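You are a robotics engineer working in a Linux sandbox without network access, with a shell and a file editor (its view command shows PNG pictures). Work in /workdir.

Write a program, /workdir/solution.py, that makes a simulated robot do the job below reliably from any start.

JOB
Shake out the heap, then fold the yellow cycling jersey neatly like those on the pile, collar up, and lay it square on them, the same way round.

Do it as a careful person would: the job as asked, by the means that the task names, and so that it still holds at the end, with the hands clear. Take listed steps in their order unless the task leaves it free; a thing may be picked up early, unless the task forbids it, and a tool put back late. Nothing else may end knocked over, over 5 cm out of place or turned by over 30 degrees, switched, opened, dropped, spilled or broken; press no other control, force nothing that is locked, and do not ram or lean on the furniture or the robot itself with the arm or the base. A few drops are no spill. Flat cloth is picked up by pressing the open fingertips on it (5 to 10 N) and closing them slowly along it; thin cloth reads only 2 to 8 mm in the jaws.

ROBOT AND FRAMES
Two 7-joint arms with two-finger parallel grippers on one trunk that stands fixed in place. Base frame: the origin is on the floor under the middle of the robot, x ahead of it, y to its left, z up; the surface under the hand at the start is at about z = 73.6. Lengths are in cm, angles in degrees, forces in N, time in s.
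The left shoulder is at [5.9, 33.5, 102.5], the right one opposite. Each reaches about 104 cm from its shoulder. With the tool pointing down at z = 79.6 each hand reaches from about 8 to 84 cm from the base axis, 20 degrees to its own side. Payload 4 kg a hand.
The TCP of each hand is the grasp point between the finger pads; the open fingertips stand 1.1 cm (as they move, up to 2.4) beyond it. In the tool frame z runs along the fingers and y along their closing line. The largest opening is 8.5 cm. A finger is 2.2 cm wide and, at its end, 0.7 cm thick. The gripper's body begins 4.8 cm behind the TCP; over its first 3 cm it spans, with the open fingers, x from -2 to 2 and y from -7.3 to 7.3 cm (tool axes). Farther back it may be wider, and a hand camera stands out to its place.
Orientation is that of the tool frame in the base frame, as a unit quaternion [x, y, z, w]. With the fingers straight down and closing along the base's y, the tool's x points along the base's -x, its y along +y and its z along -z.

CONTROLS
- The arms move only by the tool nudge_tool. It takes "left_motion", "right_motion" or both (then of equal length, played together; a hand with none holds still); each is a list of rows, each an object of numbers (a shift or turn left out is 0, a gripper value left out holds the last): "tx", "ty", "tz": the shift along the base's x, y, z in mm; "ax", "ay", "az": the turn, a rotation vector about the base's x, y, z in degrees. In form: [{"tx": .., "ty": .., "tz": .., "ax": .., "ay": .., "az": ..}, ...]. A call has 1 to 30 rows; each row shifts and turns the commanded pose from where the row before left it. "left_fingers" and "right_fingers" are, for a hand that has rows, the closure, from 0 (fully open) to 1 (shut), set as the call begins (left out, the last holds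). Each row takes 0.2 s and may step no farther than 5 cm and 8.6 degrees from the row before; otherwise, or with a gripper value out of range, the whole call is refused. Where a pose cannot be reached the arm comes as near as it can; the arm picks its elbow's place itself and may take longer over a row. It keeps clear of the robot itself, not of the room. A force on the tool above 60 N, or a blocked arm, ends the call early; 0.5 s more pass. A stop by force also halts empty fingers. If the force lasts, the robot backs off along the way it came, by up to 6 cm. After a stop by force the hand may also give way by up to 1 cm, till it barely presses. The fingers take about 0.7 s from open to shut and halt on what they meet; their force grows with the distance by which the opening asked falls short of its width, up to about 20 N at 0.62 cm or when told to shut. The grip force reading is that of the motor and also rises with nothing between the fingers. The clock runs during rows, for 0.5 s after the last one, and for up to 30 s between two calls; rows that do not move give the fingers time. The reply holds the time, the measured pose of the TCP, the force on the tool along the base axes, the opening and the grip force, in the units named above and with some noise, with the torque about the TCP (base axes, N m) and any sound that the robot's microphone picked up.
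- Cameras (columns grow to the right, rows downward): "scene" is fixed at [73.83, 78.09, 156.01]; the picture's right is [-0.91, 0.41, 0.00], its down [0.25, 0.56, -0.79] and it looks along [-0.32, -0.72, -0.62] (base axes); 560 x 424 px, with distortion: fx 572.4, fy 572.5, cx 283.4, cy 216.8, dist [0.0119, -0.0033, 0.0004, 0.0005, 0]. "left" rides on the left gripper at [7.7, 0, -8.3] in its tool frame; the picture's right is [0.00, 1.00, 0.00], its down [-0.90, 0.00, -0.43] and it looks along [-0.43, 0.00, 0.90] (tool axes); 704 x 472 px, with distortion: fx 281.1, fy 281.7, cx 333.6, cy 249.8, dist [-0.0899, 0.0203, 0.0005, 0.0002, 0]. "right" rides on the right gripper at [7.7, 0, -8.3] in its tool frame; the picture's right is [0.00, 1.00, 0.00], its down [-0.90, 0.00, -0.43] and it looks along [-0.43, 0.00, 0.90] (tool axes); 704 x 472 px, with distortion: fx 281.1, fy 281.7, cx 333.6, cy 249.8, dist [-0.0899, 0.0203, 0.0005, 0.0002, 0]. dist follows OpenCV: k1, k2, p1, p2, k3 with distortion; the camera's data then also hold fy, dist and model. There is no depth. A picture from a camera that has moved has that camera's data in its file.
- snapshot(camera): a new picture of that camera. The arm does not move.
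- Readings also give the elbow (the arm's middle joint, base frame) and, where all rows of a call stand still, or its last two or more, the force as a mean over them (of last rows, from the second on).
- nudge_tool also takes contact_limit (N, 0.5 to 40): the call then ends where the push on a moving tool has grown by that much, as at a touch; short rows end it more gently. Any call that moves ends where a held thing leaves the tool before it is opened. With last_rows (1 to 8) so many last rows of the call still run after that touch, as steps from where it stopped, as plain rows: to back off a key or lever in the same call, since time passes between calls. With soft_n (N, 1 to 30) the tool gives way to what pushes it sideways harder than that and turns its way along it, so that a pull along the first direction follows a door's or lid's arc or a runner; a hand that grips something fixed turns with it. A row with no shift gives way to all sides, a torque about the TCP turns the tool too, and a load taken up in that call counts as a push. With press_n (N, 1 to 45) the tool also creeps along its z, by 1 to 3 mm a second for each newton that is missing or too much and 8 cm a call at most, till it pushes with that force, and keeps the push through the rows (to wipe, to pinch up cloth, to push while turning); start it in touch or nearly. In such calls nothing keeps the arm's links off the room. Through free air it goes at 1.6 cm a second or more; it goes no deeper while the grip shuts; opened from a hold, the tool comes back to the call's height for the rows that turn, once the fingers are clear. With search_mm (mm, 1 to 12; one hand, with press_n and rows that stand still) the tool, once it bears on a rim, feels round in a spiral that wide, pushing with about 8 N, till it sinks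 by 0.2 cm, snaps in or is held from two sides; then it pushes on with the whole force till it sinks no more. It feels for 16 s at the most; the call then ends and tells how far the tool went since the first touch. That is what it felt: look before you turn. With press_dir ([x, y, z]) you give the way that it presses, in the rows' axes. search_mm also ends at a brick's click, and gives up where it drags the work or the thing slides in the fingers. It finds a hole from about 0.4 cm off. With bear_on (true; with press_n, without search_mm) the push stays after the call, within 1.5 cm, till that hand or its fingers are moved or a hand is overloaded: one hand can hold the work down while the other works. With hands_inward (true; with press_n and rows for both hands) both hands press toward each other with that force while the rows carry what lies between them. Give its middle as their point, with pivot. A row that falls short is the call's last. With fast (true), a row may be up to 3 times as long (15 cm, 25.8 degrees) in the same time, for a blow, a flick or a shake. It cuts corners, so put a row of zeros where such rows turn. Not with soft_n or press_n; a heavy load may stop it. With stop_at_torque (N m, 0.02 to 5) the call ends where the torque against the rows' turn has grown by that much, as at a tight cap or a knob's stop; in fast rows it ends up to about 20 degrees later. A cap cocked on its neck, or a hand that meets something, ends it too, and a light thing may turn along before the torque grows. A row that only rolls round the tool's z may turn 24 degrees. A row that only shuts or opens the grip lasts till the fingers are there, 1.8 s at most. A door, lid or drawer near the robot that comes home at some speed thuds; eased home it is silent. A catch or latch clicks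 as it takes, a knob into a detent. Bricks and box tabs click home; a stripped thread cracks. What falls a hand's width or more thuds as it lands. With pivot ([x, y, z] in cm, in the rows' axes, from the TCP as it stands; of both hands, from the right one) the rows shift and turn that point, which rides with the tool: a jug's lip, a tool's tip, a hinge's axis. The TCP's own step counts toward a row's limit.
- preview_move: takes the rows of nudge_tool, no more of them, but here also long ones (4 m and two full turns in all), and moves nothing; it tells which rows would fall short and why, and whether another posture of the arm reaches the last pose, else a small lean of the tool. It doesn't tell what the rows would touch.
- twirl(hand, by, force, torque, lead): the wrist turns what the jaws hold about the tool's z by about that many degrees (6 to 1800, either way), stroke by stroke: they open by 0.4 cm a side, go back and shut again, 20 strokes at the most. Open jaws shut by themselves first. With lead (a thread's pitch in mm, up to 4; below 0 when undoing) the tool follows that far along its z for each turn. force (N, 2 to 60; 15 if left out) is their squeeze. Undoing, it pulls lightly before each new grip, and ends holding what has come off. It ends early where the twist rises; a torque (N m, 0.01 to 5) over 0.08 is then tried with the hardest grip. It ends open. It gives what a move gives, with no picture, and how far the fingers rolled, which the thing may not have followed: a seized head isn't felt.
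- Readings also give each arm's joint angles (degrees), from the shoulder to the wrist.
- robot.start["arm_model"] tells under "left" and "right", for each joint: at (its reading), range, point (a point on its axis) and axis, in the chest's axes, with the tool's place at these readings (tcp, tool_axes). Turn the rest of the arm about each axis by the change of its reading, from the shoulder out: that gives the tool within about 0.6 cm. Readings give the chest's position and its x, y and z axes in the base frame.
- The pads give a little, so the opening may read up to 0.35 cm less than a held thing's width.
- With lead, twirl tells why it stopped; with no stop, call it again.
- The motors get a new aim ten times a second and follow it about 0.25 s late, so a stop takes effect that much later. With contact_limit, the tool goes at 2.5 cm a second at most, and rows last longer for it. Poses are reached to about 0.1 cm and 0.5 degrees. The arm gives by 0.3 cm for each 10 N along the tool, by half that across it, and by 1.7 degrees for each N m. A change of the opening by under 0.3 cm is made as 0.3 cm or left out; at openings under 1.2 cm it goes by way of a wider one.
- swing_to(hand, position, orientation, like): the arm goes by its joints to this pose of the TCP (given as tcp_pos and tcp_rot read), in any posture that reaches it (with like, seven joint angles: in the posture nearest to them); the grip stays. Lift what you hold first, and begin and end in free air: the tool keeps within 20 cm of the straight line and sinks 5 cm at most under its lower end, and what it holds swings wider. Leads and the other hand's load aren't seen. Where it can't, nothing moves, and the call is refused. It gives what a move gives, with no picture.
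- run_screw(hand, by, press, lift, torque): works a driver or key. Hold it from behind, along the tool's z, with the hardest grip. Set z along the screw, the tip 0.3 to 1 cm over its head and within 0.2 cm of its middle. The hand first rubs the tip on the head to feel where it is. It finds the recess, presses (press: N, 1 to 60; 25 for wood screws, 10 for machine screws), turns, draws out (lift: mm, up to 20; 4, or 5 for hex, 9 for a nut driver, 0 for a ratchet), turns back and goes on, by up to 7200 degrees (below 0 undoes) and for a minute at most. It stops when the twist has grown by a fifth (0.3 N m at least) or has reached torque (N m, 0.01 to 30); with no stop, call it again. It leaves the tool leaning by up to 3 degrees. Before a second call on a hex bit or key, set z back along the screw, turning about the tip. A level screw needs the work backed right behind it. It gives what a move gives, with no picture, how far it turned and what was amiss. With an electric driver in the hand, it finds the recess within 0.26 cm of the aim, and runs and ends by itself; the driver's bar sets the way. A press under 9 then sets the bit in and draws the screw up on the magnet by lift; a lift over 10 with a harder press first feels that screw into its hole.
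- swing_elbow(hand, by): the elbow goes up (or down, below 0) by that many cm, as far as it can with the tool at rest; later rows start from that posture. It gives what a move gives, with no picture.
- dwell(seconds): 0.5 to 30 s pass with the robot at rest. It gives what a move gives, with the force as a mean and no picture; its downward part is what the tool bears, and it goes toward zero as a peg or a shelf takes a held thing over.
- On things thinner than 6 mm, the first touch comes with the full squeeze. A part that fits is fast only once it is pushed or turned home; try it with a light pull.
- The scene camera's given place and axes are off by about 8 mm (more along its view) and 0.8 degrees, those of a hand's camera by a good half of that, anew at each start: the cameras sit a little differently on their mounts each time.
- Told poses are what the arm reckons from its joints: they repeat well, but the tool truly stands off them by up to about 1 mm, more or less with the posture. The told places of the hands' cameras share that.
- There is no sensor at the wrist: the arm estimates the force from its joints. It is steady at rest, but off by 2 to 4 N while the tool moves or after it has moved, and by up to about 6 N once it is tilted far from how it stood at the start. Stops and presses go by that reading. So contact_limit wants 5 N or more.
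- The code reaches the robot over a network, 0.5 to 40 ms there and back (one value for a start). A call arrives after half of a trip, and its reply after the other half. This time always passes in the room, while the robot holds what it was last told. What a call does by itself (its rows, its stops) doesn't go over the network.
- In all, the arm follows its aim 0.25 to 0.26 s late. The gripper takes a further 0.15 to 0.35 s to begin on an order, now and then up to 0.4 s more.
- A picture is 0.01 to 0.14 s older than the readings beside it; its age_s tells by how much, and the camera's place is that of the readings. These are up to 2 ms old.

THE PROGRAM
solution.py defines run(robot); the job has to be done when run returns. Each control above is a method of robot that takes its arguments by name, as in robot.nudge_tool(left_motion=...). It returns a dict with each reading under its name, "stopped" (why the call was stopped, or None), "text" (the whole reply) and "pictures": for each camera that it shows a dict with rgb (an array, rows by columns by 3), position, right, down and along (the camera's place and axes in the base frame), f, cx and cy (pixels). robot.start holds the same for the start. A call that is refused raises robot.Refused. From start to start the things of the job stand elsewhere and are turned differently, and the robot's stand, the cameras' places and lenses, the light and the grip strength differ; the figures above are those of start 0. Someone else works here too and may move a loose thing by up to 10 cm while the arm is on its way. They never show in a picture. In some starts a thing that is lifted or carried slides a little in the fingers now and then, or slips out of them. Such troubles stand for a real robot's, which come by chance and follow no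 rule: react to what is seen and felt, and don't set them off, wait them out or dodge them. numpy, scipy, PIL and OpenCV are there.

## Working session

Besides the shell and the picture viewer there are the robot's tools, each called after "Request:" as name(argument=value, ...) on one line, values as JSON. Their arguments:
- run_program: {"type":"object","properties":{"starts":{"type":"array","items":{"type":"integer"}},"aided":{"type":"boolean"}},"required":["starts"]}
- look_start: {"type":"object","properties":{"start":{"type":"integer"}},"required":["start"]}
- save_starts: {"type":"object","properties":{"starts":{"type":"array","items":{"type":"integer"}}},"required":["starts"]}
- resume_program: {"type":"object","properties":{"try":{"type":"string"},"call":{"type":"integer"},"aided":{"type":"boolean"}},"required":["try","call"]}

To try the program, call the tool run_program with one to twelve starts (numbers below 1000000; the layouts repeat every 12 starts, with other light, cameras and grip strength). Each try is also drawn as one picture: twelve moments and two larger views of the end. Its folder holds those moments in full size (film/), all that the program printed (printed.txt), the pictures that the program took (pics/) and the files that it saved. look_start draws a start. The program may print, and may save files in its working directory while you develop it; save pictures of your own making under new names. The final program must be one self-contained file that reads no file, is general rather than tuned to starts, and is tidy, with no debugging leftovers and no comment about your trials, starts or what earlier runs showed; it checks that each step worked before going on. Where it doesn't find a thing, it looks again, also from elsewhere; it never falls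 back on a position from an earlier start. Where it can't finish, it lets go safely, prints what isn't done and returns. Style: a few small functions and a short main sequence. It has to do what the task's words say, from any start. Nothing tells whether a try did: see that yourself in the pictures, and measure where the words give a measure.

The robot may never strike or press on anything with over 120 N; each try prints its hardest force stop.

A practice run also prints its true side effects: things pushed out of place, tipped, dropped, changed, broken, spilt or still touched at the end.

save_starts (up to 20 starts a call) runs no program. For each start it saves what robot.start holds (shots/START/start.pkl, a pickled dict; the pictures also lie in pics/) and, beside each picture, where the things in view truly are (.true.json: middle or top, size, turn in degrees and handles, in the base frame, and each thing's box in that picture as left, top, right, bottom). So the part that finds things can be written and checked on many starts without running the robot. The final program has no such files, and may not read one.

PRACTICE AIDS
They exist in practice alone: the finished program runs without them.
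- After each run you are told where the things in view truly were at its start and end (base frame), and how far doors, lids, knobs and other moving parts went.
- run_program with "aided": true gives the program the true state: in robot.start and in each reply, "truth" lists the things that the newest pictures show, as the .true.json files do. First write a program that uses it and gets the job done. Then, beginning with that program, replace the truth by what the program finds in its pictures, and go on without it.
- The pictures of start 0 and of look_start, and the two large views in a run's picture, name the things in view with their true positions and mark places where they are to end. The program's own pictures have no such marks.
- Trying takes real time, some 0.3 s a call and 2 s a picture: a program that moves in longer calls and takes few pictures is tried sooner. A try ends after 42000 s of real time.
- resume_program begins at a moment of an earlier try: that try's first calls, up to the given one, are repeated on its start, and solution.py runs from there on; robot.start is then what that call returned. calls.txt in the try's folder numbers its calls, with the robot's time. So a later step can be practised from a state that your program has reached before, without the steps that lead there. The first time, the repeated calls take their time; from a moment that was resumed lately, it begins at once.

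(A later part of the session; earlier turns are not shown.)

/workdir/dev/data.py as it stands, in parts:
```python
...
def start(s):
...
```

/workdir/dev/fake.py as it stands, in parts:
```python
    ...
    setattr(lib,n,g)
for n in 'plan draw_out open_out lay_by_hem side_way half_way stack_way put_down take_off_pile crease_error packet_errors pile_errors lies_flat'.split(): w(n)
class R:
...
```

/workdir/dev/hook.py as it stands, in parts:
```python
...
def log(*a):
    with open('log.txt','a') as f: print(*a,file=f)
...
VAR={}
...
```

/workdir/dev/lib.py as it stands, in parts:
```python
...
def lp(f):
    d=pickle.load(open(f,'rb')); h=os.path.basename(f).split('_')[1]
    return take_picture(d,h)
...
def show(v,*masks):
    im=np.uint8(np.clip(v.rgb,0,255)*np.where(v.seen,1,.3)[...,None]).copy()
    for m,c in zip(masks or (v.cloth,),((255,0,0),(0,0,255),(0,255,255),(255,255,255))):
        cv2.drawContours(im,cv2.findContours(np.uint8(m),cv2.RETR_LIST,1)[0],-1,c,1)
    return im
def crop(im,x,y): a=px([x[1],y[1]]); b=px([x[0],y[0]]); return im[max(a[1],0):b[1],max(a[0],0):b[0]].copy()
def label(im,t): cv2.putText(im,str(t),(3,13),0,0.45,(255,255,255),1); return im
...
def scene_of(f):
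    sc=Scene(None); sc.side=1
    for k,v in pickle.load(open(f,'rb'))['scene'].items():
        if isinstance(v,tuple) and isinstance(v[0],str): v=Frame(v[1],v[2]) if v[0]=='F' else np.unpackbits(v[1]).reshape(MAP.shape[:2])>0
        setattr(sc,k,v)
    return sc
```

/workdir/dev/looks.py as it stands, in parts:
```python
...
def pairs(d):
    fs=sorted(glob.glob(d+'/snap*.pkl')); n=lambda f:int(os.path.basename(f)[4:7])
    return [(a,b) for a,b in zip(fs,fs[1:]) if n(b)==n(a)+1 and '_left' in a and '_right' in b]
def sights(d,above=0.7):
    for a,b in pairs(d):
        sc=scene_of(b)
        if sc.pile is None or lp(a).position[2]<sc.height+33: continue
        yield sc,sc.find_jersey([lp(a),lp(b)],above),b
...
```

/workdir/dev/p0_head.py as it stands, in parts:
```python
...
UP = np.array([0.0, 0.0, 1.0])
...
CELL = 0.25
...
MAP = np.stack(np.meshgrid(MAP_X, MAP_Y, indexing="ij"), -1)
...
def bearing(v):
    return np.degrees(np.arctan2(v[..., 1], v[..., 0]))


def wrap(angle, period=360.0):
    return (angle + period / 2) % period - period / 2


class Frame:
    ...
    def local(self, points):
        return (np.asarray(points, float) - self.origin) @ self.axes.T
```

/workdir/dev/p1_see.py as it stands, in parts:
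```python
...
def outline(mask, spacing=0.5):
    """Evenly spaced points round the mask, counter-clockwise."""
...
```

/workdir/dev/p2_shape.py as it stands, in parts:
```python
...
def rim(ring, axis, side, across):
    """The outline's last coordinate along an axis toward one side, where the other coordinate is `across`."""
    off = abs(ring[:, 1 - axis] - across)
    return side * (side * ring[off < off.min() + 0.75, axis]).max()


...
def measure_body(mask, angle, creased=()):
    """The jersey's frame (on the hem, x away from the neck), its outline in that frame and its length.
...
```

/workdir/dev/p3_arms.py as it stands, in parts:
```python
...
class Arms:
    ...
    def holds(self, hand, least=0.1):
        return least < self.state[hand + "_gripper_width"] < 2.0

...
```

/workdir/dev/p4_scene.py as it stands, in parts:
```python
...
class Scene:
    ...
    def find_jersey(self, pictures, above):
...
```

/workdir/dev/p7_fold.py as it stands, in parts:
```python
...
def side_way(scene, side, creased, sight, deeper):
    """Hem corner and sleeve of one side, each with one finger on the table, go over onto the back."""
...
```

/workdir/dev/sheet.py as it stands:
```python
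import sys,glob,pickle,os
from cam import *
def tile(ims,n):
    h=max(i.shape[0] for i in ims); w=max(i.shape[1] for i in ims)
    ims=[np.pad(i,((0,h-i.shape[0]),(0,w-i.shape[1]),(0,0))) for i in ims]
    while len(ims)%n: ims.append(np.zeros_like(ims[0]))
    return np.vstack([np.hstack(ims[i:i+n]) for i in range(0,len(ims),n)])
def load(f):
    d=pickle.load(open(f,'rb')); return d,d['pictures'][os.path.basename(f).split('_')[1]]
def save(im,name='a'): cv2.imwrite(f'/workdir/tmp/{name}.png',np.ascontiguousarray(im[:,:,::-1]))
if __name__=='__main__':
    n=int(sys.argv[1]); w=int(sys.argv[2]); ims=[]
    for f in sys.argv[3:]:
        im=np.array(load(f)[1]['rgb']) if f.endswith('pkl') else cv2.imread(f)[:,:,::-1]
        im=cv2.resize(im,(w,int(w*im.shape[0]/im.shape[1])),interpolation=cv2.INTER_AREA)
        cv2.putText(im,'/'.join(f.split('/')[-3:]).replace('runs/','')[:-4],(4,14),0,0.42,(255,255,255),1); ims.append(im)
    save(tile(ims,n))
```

View /workdir/tmp/a.png

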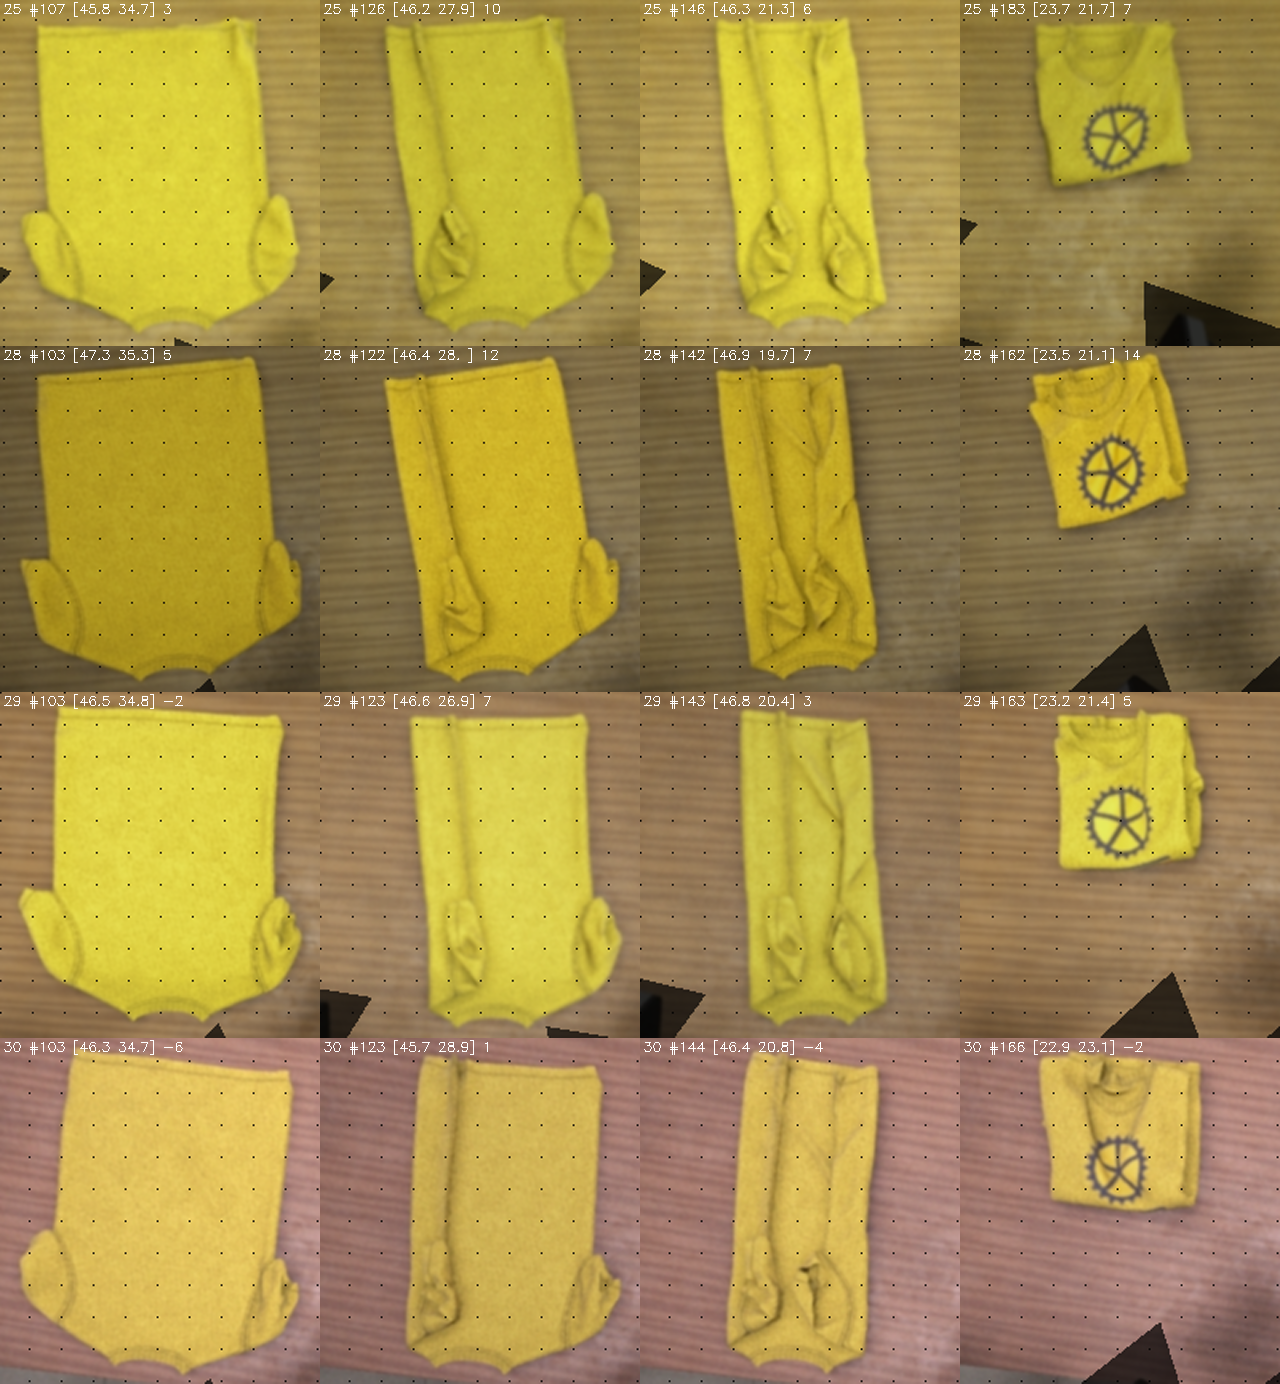

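```bash
cd /workdir/dev; cat > lk.py <<'E'
"""lk.py RUN start:callno ... : the look ending at or before each call, large"""
from lib import *
from looks import pairs
k=float(os.environ.get('K',1.5)); W=float(os.environ.get('W',27)); ims=[]
for a in sys.argv[2:]:
    s,ns=a.split(':'); d=f'../runs/{sys.argv[1]}_start{s}'; ps=pairs(d); c=None
    for n in ns.split(','):
        a,b=[p for p in ps if int(os.path.basename(p[1])[4:7])<=int(n) and lp(p[0]).position[2]>107][-1]
        sc=scene_of(b); si=sc.find_jersey([lp(a),lp(b)],0.7)
        p=MAP[si.mask]; c=(p.min(0)+p.max(0))/2 if c is None or os.environ.get('F') else c; x,y=c; x=max(x,38)
        v=min(si.views,key=lambda v:v.rgb[si.mask&v.seen].mean()+1000*(~v.seen[si.mask]).mean())
        im=show(v,si.mask&bool(os.environ.get('M'))); im[::20,::20]=0
        im=cv2.resize(crop(im,(x-27,x+27),(y-W,y+W)),None,fx=k,fy=k,interpolation=cv2.INTER_CUBIC)
        ims.append(label(im,f'{s} #{os.path.basename(b)[4:7]} c={x:.0f},{y:.0f}'))
save(tile(ims,int(os.environ.get('C',5))))
E
python3 lk.py 016 26:113,149,169,179,199 27:138,158,239,258,279 34:106,126,147 24:161,250
```

```text
(no output)
```

View /workdir/tmp/a.png

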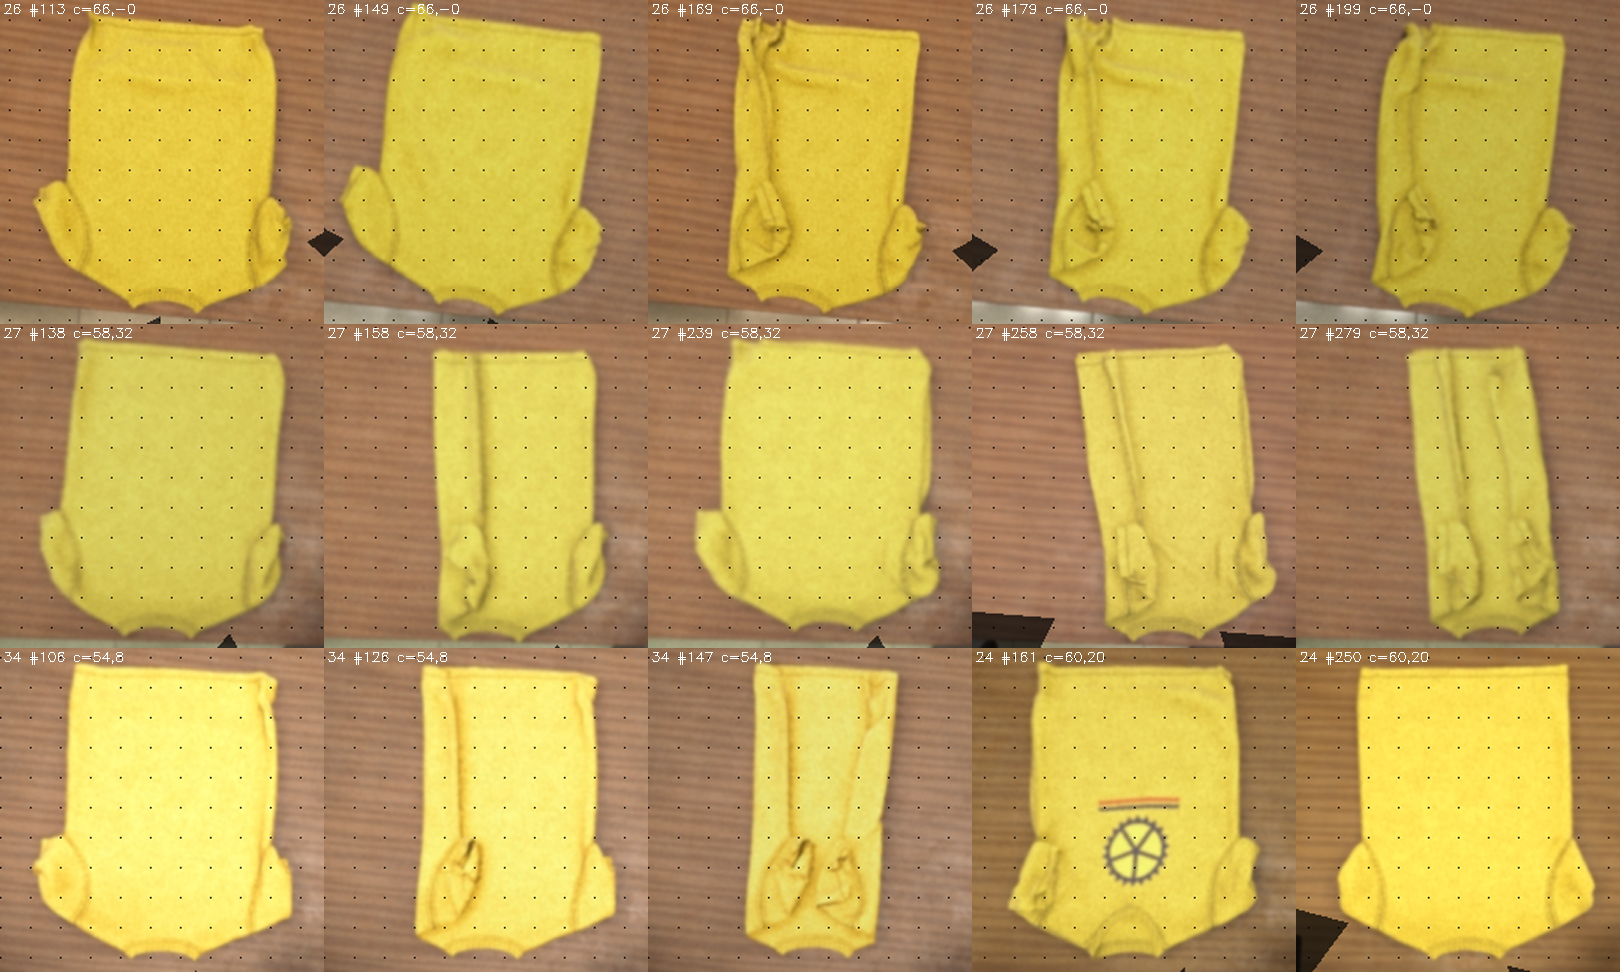

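```bash
cd /workdir/dev; cat > lks.py <<'E'
"""lks.py RUN start[:first:last] ... : all looks, small"""
from lib import *
from looks import sights
k=float(os.environ.get('K',.8)); ims=[]
for a in sys.argv[2:]:
    s,*r=a.split(':'); d=f'../runs/{sys.argv[1]}_start{s}'; lo,hi=(int(r[0]),int(r[1])) if r else (0,9999)
    for sc,si,f in sights(d):
        n=int(os.path.basename(f)[4:7])
        if si is None or not lo<=n<=hi: continue
        p=MAP[si.mask]; x,y=(p.min(0)+p.max(0))/2; x=max(x,40)
        v=max(si.views,key=lambda v:v.seen[si.mask].sum())
        im=cv2.resize(crop(show(v,si.mask),(x-29,x+29),(y-33,y+33)),None,fx=k,fy=k,interpolation=cv2.INTER_AREA)
        ims.append(label(im,f'{s} #{n} {x:.0f},{y:.0f}'))
save(tile(ims,int(os.environ.get('C',7))))
E
K=0.9 python3 lks.py 016 35 34:150:400
```

```text
(no output)
```

View /workdir/tmp/a.png

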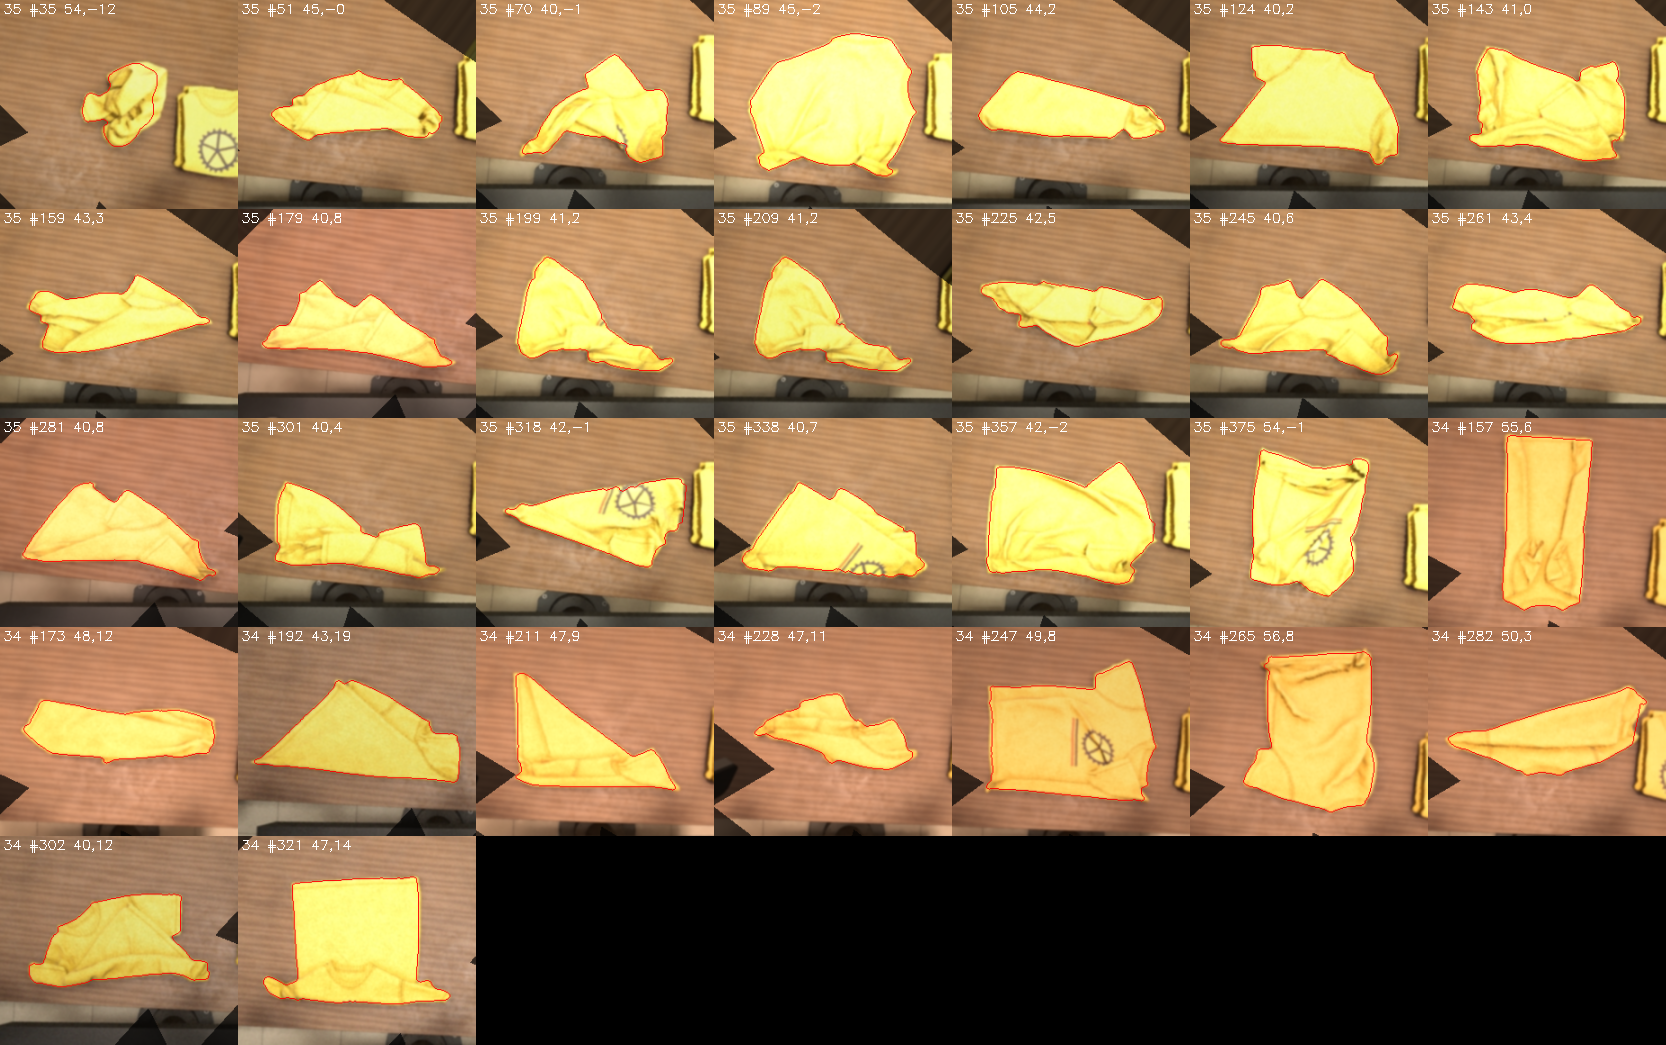

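```bash
cd /workdir/dev; cat lib.py; cat > lks.py <<'E'
"""lks.py RUN start[:first:last] ... : all looks, small; red=hem corners, blue=sleeve ends, green=neck, x=next pinch"""
from lib import *
import re
from looks import sights
k=float(os.environ.get('K',.8)); ims=[]
def px(p): return int((115-p[1])/CELL),int((115-p[0])/CELL)
for a in sys.argv[2:]:
    s,*r=a.split(':'); d=f'../runs/{sys.argv[1]}_start{s}'; lo,hi=(int(r[0]),int(r[1])) if r else (0,9999)
    txt=open(d+'/log.txt').read()
    plans={int(m[1]):eval(m[2]) for m in re.finditer(r'> plan \(after #(\d+)\)\n +cost \d+ (\{.*\})',txt)}
    for sc,si,f in sights(d):
        n=int(os.path.basename(f)[4:7])
        if si is None or not lo<=n<=hi: continue
        p=MAP[si.mask]; x,y=(p.min(0)+p.max(0))/2; x=max(x,40)
        v=min(si.views,key=lambda v:v.rgb[si.mask&v.seen].mean()+1000*(~v.seen[si.mask]).mean())
        im=np.ascontiguousarray(show(v,si.mask&False))
        for t in pickle.load(open(f,'rb')).get('truth') or []:
            if 'own_corners' in t:
                for c,col in zip(t['own_corners']+[t['neck']],[(255,0,0),(255,0,255),(0,200,255),(0,0,255),(0,150,0)]): cv2.circle(im,px(c),4,col,-1)
        for c in plans.get(n,{}).values(): cv2.drawMarker(im,px(c),(0,0,0),cv2.MARKER_TILTED_CROSS,9,2)
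        im=cv2.resize(crop(im,(x-26,x+26),(y-33,y+33)),None,fx=k,fy=k,interpolation=cv2.INTER_AREA)
        ims.append(label(im,f'{s} #{n} {x:.0f},{y:.0f}'))
save(tile(ims,int(os.environ.get('C',6))))
E
K=1.05 python3 lks.py 016 35 34:150:400
```

```text
import os,glob,pickle,json,sys,time
for f in sorted(glob.glob('/workdir/dev/p[0-9]_*.py')): exec(compile(open(f).read(),f,'exec'))
from sheet import tile,save
def lp(f):
    d=pickle.load(open(f,'rb')); h=os.path.basename(f).split('_')[1]
    return take_picture(d,h)
def truth(s):
    import data
    return data.start(s%12)[1:]
def px(p): p=np.asarray(p); return np.stack([(115-p[...,1])/CELL,(115-p[...,0])/CELL],-1).round().astype(np.int32)
def show(v,*masks):
    im=np.uint8(np.clip(v.rgb,0,255)*np.where(v.seen,1,.3)[...,None]).copy()
    for m,c in zip(masks or (v.cloth,),((255,0,0),(0,0,255),(0,255,255),(255,255,255))):
        cv2.drawContours(im,cv2.findContours(np.uint8(m),cv2.RETR_LIST,1)[0],-1,c,1)
    return im
def crop(im,x,y): a=px([x[1],y[1]]); b=px([x[0],y[0]]); return im[max(a[1],0):b[1],max(a[0],0):b[0]].copy()
def label(im,t): cv2.putText(im,str(t),(3,13),0,0.45,(255,255,255),1); return im
Z6=np.zeros(6)
_fj=Scene.find_jersey
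def _fj2(s,p,a):
    r=_fj(s,p,a)
    if r: r.views=[s.view(q,a) for q in p]
    return r
def _memo(f):
    C={}
    def g(p,h,m):
        k=(id(p),h,m.tobytes())
        if k not in C:
            if len(C)>6: C.clear()
            C[k]=(p,f(p,h,m))
        return C[k][1]
    return g
top_view=_memo(top_view); Scene.find_jersey=_fj2
def scene_of(f):
    sc=Scene(None); sc.side=1
    for k,v in pickle.load(open(f,'rb'))['scene'].items():
        if isinstance(v,tuple) and isinstance(v[0],str): v=Frame(v[1],v[2]) if v[0]=='F' else np.unpackbits(v[1]).reshape(MAP.shape[:2])>0
        setattr(sc,k,v)
    return sc
```

View /workdir/tmp/a.png

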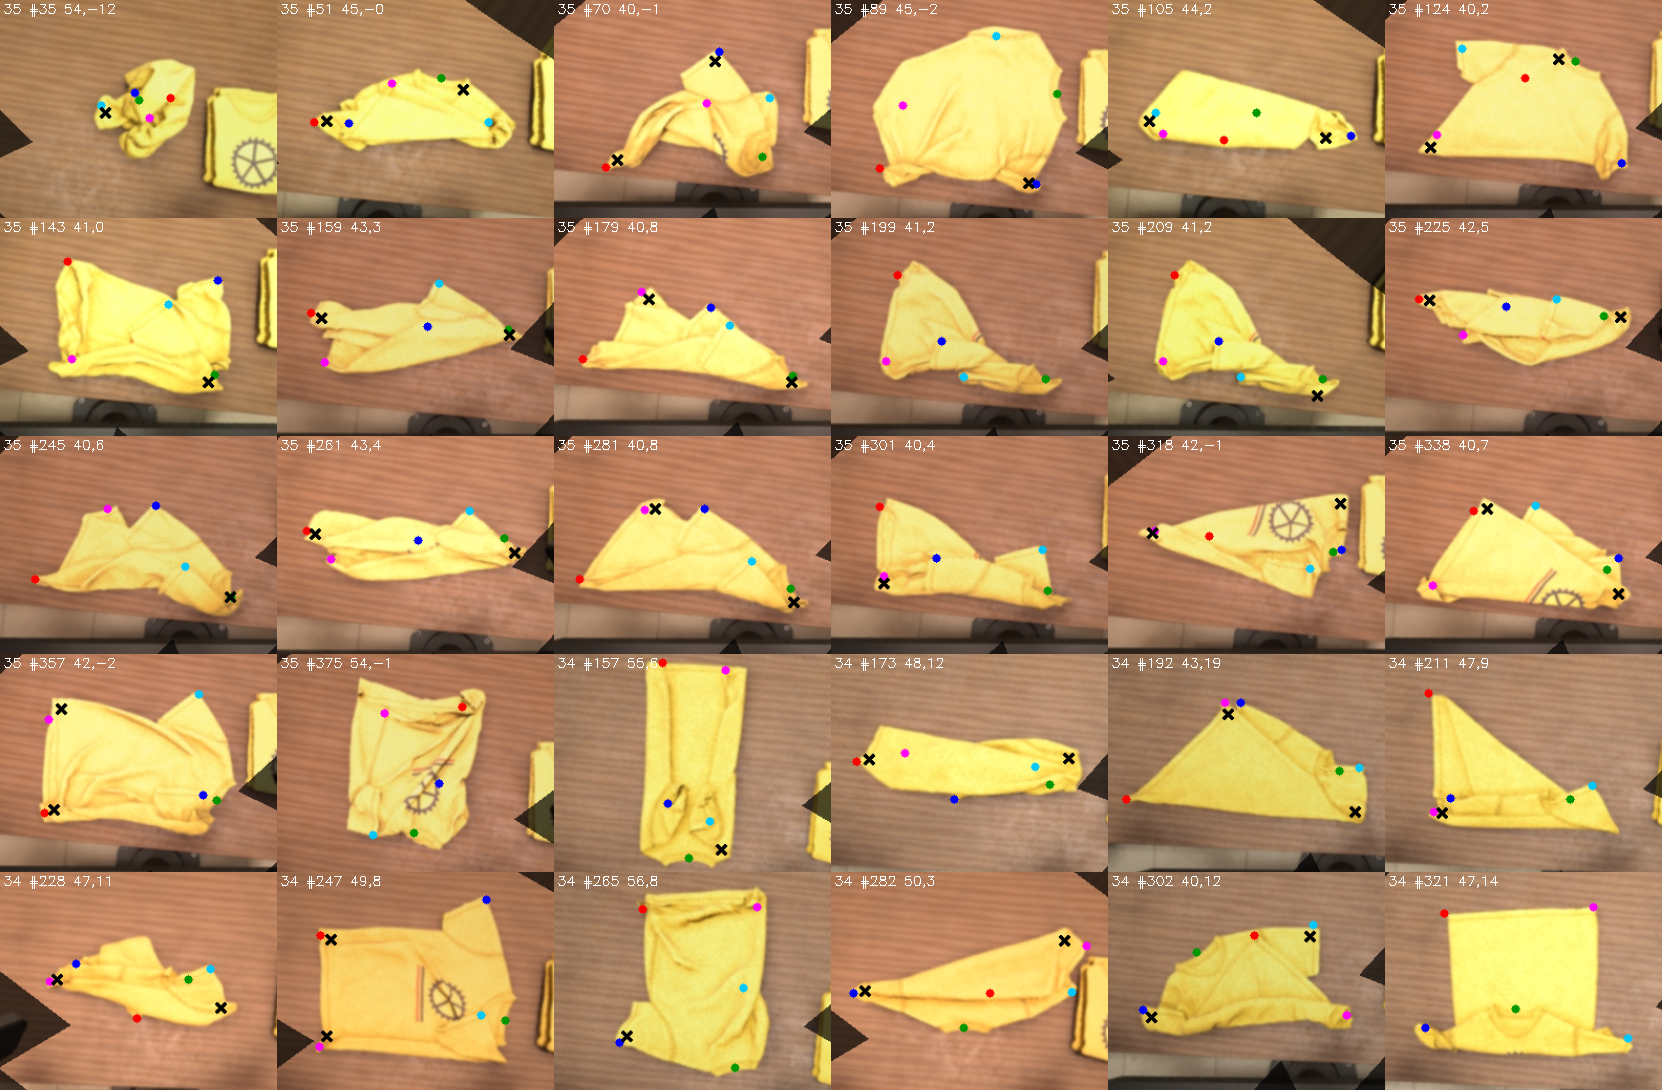

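```bash
cd /workdir/dev; cat t7.py; cat pin.py; python3 pin.py 016 side_way fold_in_half stack
```

```text
from lib import *
import lib,re
from looks import pairs
lib.VAR=dict(side=(4,2.3,50,2.4))
run=sys.argv[1]
for d in sorted(glob.glob(f'../runs/{run}_start*'))[int(sys.argv[2])::2]:
    ps=[p for p in pairs(d) if lp(p[0]).position[2]>110]; n=lambda p:int(os.path.basename(p[1])[4:7])
    ks=[int(k) for k in re.findall(r'^> side_way \(after #(\d+)',open(d+'/log.txt').read(),re.M)]
    for k,side,cr in zip(ks,(1,-1),([],[1])):
        i=[n(p) for p in ps].index(k); sc=scene_of(ps[i][1]); a,b=[sc.find_jersey([lp(f) for f in p],.7) for p in ps[i:i+2]]
        ta,tb=[[t for t in pickle.load(open(p[1],'rb'))['truth'] if 'neck' in t][0] for p in ps[i:i+2]]
        body,ring,L=measure_body(a.mask,sc.edge.angle,cr); way=side_way(sc,side,cr,a,0); r2=body.local(outline(b.mask))
        e=[side*rim(r2,1,side,x)-sc.size[1]/2 for x in (-2.5,-12,-24,-34,6-L)]
        mv=[side*(body.local(q(tb)[:2])-body.local(q(ta)[:2]))[1] for q in (lambda t:t['own_corners'][side>0],lambda t:t['neck'])]
        print(d[-2:],side,'err',np.round(e,1),'shift hem,neck',np.round(mv,1),*[f"| {h[0]} {body.local(x.at[:2]).round(1)} z0={(way.stations[0][h][1].apply(UP)[:2]*57).round().astype(int)} z1={(way.stations[-1][h][1].apply(UP)[:2]*57).round().astype(int)} yaw={wrap(bearing(way.stations[0][h][1].apply([1,0,0]))-body.angle):.0f}" for h,x in way.holds.items()])
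"""pin.py RUN [steps]: every pinch with its places and widths"""
import sys,glob,re
for d in sorted(glob.glob(f'../runs/{sys.argv[1]}_start*'),key=lambda d:int(d.split('start')[1])):
    L=open(d+'/log.txt').read().split('\n'); step=''; out=[]
    for i,l in enumerate(L):
        m=re.match(r'> (draw_out|open_out|lay_by_hem|side_way|fold_in_half|stack|\w+_way)',l)
        if m: step=m[1]
        if "fingers': 1.0" in l and (len(sys.argv)<3 or step in sys.argv[2:]):
            out.append(step[:4]+l.split()[0]+' '+' '.join(re.sub(r'.*(l|r)\w+: \[(\S+), (\S+), (\S+)\] w=(\S+).*',lambda m:f'{float(m[2]):.0f},{float(m[3]):.0f},{float(m[4]):.1f}:{m[5]}',x) for x in L[i+1:i+3] if x.startswith('      ')))
    print(d.split('start')[1],' | '.join(out))
24 
25 side#115 77,29,76.8:0.35 43,30,77.0:0.35 | side#134 79,-2,76.8:0.35 48,-8,76.9:0.35 | fold#154 36,17,76.8:0.19 37,-0,76.8:0.45 | fold#171 36,18,76.8:0.38 38,-0,76.8:0.45 | stac#192 74,21,76.9:0.83 76,5,77.2:0.77
26 side#157 90,12,76.7:0.24 55,22,76.6:0.24 | side#187 88,10,76.6:0.31 56,12,77.0:0.36
27 side#146 81,45,77.0:0.3 47,50,76.8:0.27 | side#247 81,44,77.0:0.23 46,49,76.9:0.23 | side#267 80,15,77.0:0.27 48,11,77.2:0.34
28 side#111 78,39,76.1:0.29 45,40,76.1:0.29 | side#130 82,9,76.2:0.29 50,-0,76.2:0.39 | fold#150 36,26,76.2:0.31 38,10,76.1:0.39 | stac#170 76,32,76.3:0.83 79,16,76.3:0.68
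29 side#112 80,41,77.5:0.44 46,44,77.3:0.32 | side#131 80,9,77.5:0.24 48,4,77.6:0.36 | fold#151 37,31,77.5:0.4 38,14,77.5:0.48 | stac#172 77,32,77.5:0.88 77,18,77.6:1.04
30 side#111 85,33,76.4:0.33 50,39,76.5:0.33 | side#132 81,2,76.4:0.33 48,-1,76.4:0.36 | fold#153 42,29,76.4:0.4 41,12,76.5:0.4 | stac#175 82,28,76.6:0.48 80,10,76.7:0.81
31 side#121 69,17,77.5:0.35 35,18,77.8:0.49 | side#141 39,-20,77.7:0.29 71,-14,77.6:0.29 | fold#161 28,5,77.7:0.2 29,-11,77.7:0.52 | stac#182 67,9,77.7:0.72 68,-6,77.9:0.81
32 side#114 80,26,75.8:0.26 48,32,76.1:0.35 | side#134 76,-4,75.8:0.29 45,-6,75.9:0.48 | fold#154 37,23,75.8:0.61 36,5,75.8:0.61 | stac#175 76,19,75.9:0.83 75,5,75.9:0.7
33 side#114 76,24,77.7:0.29 43,29,77.8:0.36 | side#135 75,-7,77.6:0.29 44,-11,77.8:0.29 | fold#156 36,17,77.7:0.31 34,-1,77.8:0.41 | stac#176 74,15,77.8:0.6 74,-1,78.0:0.79
34 side#114 77,22,76.3:0.21 45,29,76.3:0.36 | side#135 43,-13,76.3:0.32 76,-9,76.1:0.23
35 
```

```bash
cd /workdir/dev; cat > t7.py <<'E'
from lib import *
import lib,re
from looks import pairs
run=sys.argv[1]
for d in sorted(glob.glob(f'../runs/{run}_start*'))[int(sys.argv[2])::2]:
    txt=open(d+'/log.txt').read(); lib.VAR=eval(re.search(r'VAR (.*)',txt)[1])
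    ps=[p for p in pairs(d) if lp(p[0]).position[2]>110]; n=lambda p:int(os.path.basename(p[1])[4:7])
    side=-1
    for m in re.finditer(r'^> (side_way|put_down) \(after #(\d+)',txt,re.M):
        if m[1]=='put_down': side=-1; continue
        k=int(m[2]); side=-side; cr=[] if side>0 else [1]
        i=[n(p) for p in ps].index(k); sc=scene_of(ps[i][1])
        if i+1>=len(ps): continue
        a,b=[sc.find_jersey([lp(f) for f in p],.7) for p in ps[i:i+2]]
        ta,tb=[[t for t in pickle.load(open(p[1],'rb'))['truth'] if 'neck' in t][0] for p in ps[i:i+2]]
        body,ring,L=measure_body(a.mask,sc.edge.angle,cr); way=side_way(sc,side,cr,a,0); r2=body.local(outline(b.mask))
        e=[side*rim(r2,1,side,x)-sc.size[1]/2 for x in (-2.5,-12,-24,-34,6-L)]
        mv=[side*(body.local(q(tb)[:2])-body.local(q(ta)[:2]))[1] for q in (lambda t:t['own_corners'][side>0],lambda t:t['neck'])]
        print(d[-2:],side,lib.VAR['sleeve'],'err',np.round(e,1),'shift',np.round(mv,1),*[f"| {h[0]} {body.local(x.at[:2]).round(1)} z0={(way.stations[0][h][1].apply(UP)[:2]*57).round().astype(int)} z1={(way.stations[-1][h][1].apply(UP)[:2]*57).round().astype(int)} yaw={wrap(bearing(way.stations[0][h][1].apply([1,0,0]))-body.angle):.0f}" for h,x in way.holds.items()])
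E
(python3 t7.py 016 0 > /tmp/a0 & python3 t7.py 016 1 > /tmp/a1; wait; cat /tmp/a0 /tmp/a1 | sort -s -k2,2n -k1,1n); nproc
```

```text
25 -1 (0.72, 0.7) err [1.2 1.6 1.3 1.3 1.4] shift [2.1 0.6] | l [ -2.6 -16.8] z0=[28  4] z1=[ 30 -39] yaw=0 | r [-34.2 -19.2] z0=[5 1] z1=[ 16 -37] yaw=0
27 -1 (0.75, 0.55) err [1.9 2.5 2.7 2.  2. ] shift [1.7 0.1] | l [ -3.5 -17.6] z0=[19  3] z1=[ 21 -41] yaw=0 | r [-35.8 -17.3] z0=[5 1] z1=[ 23 -12] yaw=0
28 -1 (0.72, 0.7) err [1.8 1.5 0.8 0.9 0.5] shift [2.2 0.9] | l [ -2.4 -17.3] z0=[24  4] z1=[ 25 -40] yaw=-0 | r [-34.4 -21.5] z0=[0 0] z1=[ 23 -17] yaw=-0
29 -1 (0.72, 0.7) err [1.3 1.3 1.2 1.3 1.4] shift [1.7 0.2] | l [ -3.2 -17.8] z0=[19  2] z1=[ 21 -41] yaw=-0 | r [-34.5 -20. ] z0=[5 0] z1=[ 17 -12] yaw=-0
30 -1 (0.75, 0.55) err [1.5 1.4 0.7 1.1 1.3] shift [1.6 0.2] | l [ -2.4 -17.7] z0=[28 -1] z1=[ 20 -45] yaw=-0 | r [-35.3 -22. ] z0=[5 0] z1=[12 -6] yaw=-0
31 -1 (0.75, 0.55) err [1.8 1.8 1.7 1.6 1.6] shift [2.2 1. ] | r [ -3.3 -18.1] z0=[10  1] z1=[ 27 -27] yaw=0 | l [-35.5 -19.8] z0=[0 0] z1=[  0 -42] yaw=0
32 -1 (0.72, 0.7) err [0.9 1.6 1.1 0.7 0.9] shift [1.6 0.5] | l [ -3.4 -17.4] z0=[24 -1] z1=[ 21 -41] yaw=0 | r [-34.  -20.2] z0=[5 0] z1=[ 11 -28] yaw=0
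33 -1 (0.72, 0.7) err [2.1 1.7 1.  0.9 1.4] shift [2.5 0.8] | l [ -2.7 -16.1] z0=[28  1] z1=[ 25 -40] yaw=-0 | r [-33.8 -19.9] z0=[0 0] z1=[ 11 -38] yaw=-0
34 -1 (0.72, 0.7) err [2.9 2.4 1.4 1.4 1. ] shift [1.5 1.1] | r [ -2.6 -16.5] z0=[15  0] z1=[ 33 -22] yaw=-0 | l [-34.4 -20.9] z0=[5 0] z1=[  5 -42] yaw=-0
25 1 (0.72, 0.7) err [1.8 1.7 1.1 0.9 0.6] shift [1.8 0.7] | l [-0.4 16.2] z0=[19  2] z1=[21 37] yaw=0 | r [-33.7  20.5] z0=[15  2] z1=[10 46] yaw=0
26 1 (0.75, 0.55) err [3.1 3.3 2.2 1.9 1.5] shift [0.9 0.2] | l [-0.9 15.2] z0=[36 -4] z1=[48 19] yaw=0 | r [-35.6  21.4] z0=[46 -5] z1=[41 36] yaw=0
26 1 (0.75, 0.55) err [2.1 4.7 3.7 2.3 1.8] shift [0.6 0.3] | l [-3.  14.8] z0=[32 -5] z1=[42 16] yaw=0 | r [-35.2  12. ] z0=[28 -4] z1=[30 39] yaw=0
27 1 (0.75, 0.55) err [ 1.4  0.7 -0.6 -2.1 -2.4] shift [ 2.3 -0.9] | l [-2.3 16.8] z0=[15 -1] z1=[21 41] yaw=0 | r [-36.1  19.5] z0=[33 33] z1=[21 41] yaw=50
27 1 (0.75, 0.55) err [ 2.3  1.4 -0.3 -2.3 -2.8] shift [ 2.5 -2.5] | l [-2.1 15.5] z0=[15  0] z1=[16 37] yaw=0 | r [-35.8  20.5] z0=[36 30] z1=[23 47] yaw=40
28 1 (0.72, 0.7) err [ 2.2  2.   0.8  0.  -0. ] shift [3.  0.4] | l [-2.1 16.6] z0=[10  1] z1=[16 37] yaw=0 | r [-34.9  20.9] z0=[36 17] z1=[29 43] yaw=20
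29 1 (0.72, 0.7) err [ 1.3  0.5 -0.2 -1.1 -1.3] shift [ 2.  -0.8] | l [-1.8 16.6] z0=[15  0] z1=[21 41] yaw=0 | r [-34.5  20.8] z0=[40 24] z1=[29 43] yaw=30
30 1 (0.75, 0.55) err [ 2.   1.8  1.1 -0.  -0.4] shift [ 1.8 -0.1] | l [-2.3 16.8] z0=[19 -2] z1=[31 36] yaw=0 | r [-35.7  19.6] z0=[40 17] z1=[30 39] yaw=30
31 1 (0.75, 0.55) err [ 1.5  1.6  1.3  0.6 -0.3] shift [1.1 0.6] | l [-1.9 15.9] z0=[0 0] z1=[21 37] yaw=0 | r [-35.7  19.4] z0=[0 0] z1=[-5 42] yaw=0
32 1 (0.72, 0.7) err [ 2.   1.8  1.1 -0.2  0.4] shift [ 0.3 -0.2] | l [-2.1 15.7] z0=[19 -2] z1=[26 36] yaw=0 | r [-34.5  19. ] z0=[23  6] z1=[25 40] yaw=20
33 1 (0.72, 0.7) err [1.3 1.4 1.1 1.2 1.3] shift [1.9 0.7] | l [-1.6 16.5] z0=[24  0] z1=[26 36] yaw=0 | r [-34.5  20.9] z0=[15  0] z1=[11 42] yaw=0
34 1 (0.72, 0.7) err [2.2 1.6 1.1 1.4 1.6] shift [0.5 0.6] | l [-2.1 16.3] z0=[24 -1] z1=[31 36] yaw=0 | r [-34.7  21.2] z0=[15 -1] z1=[16 42] yaw=0
2
```

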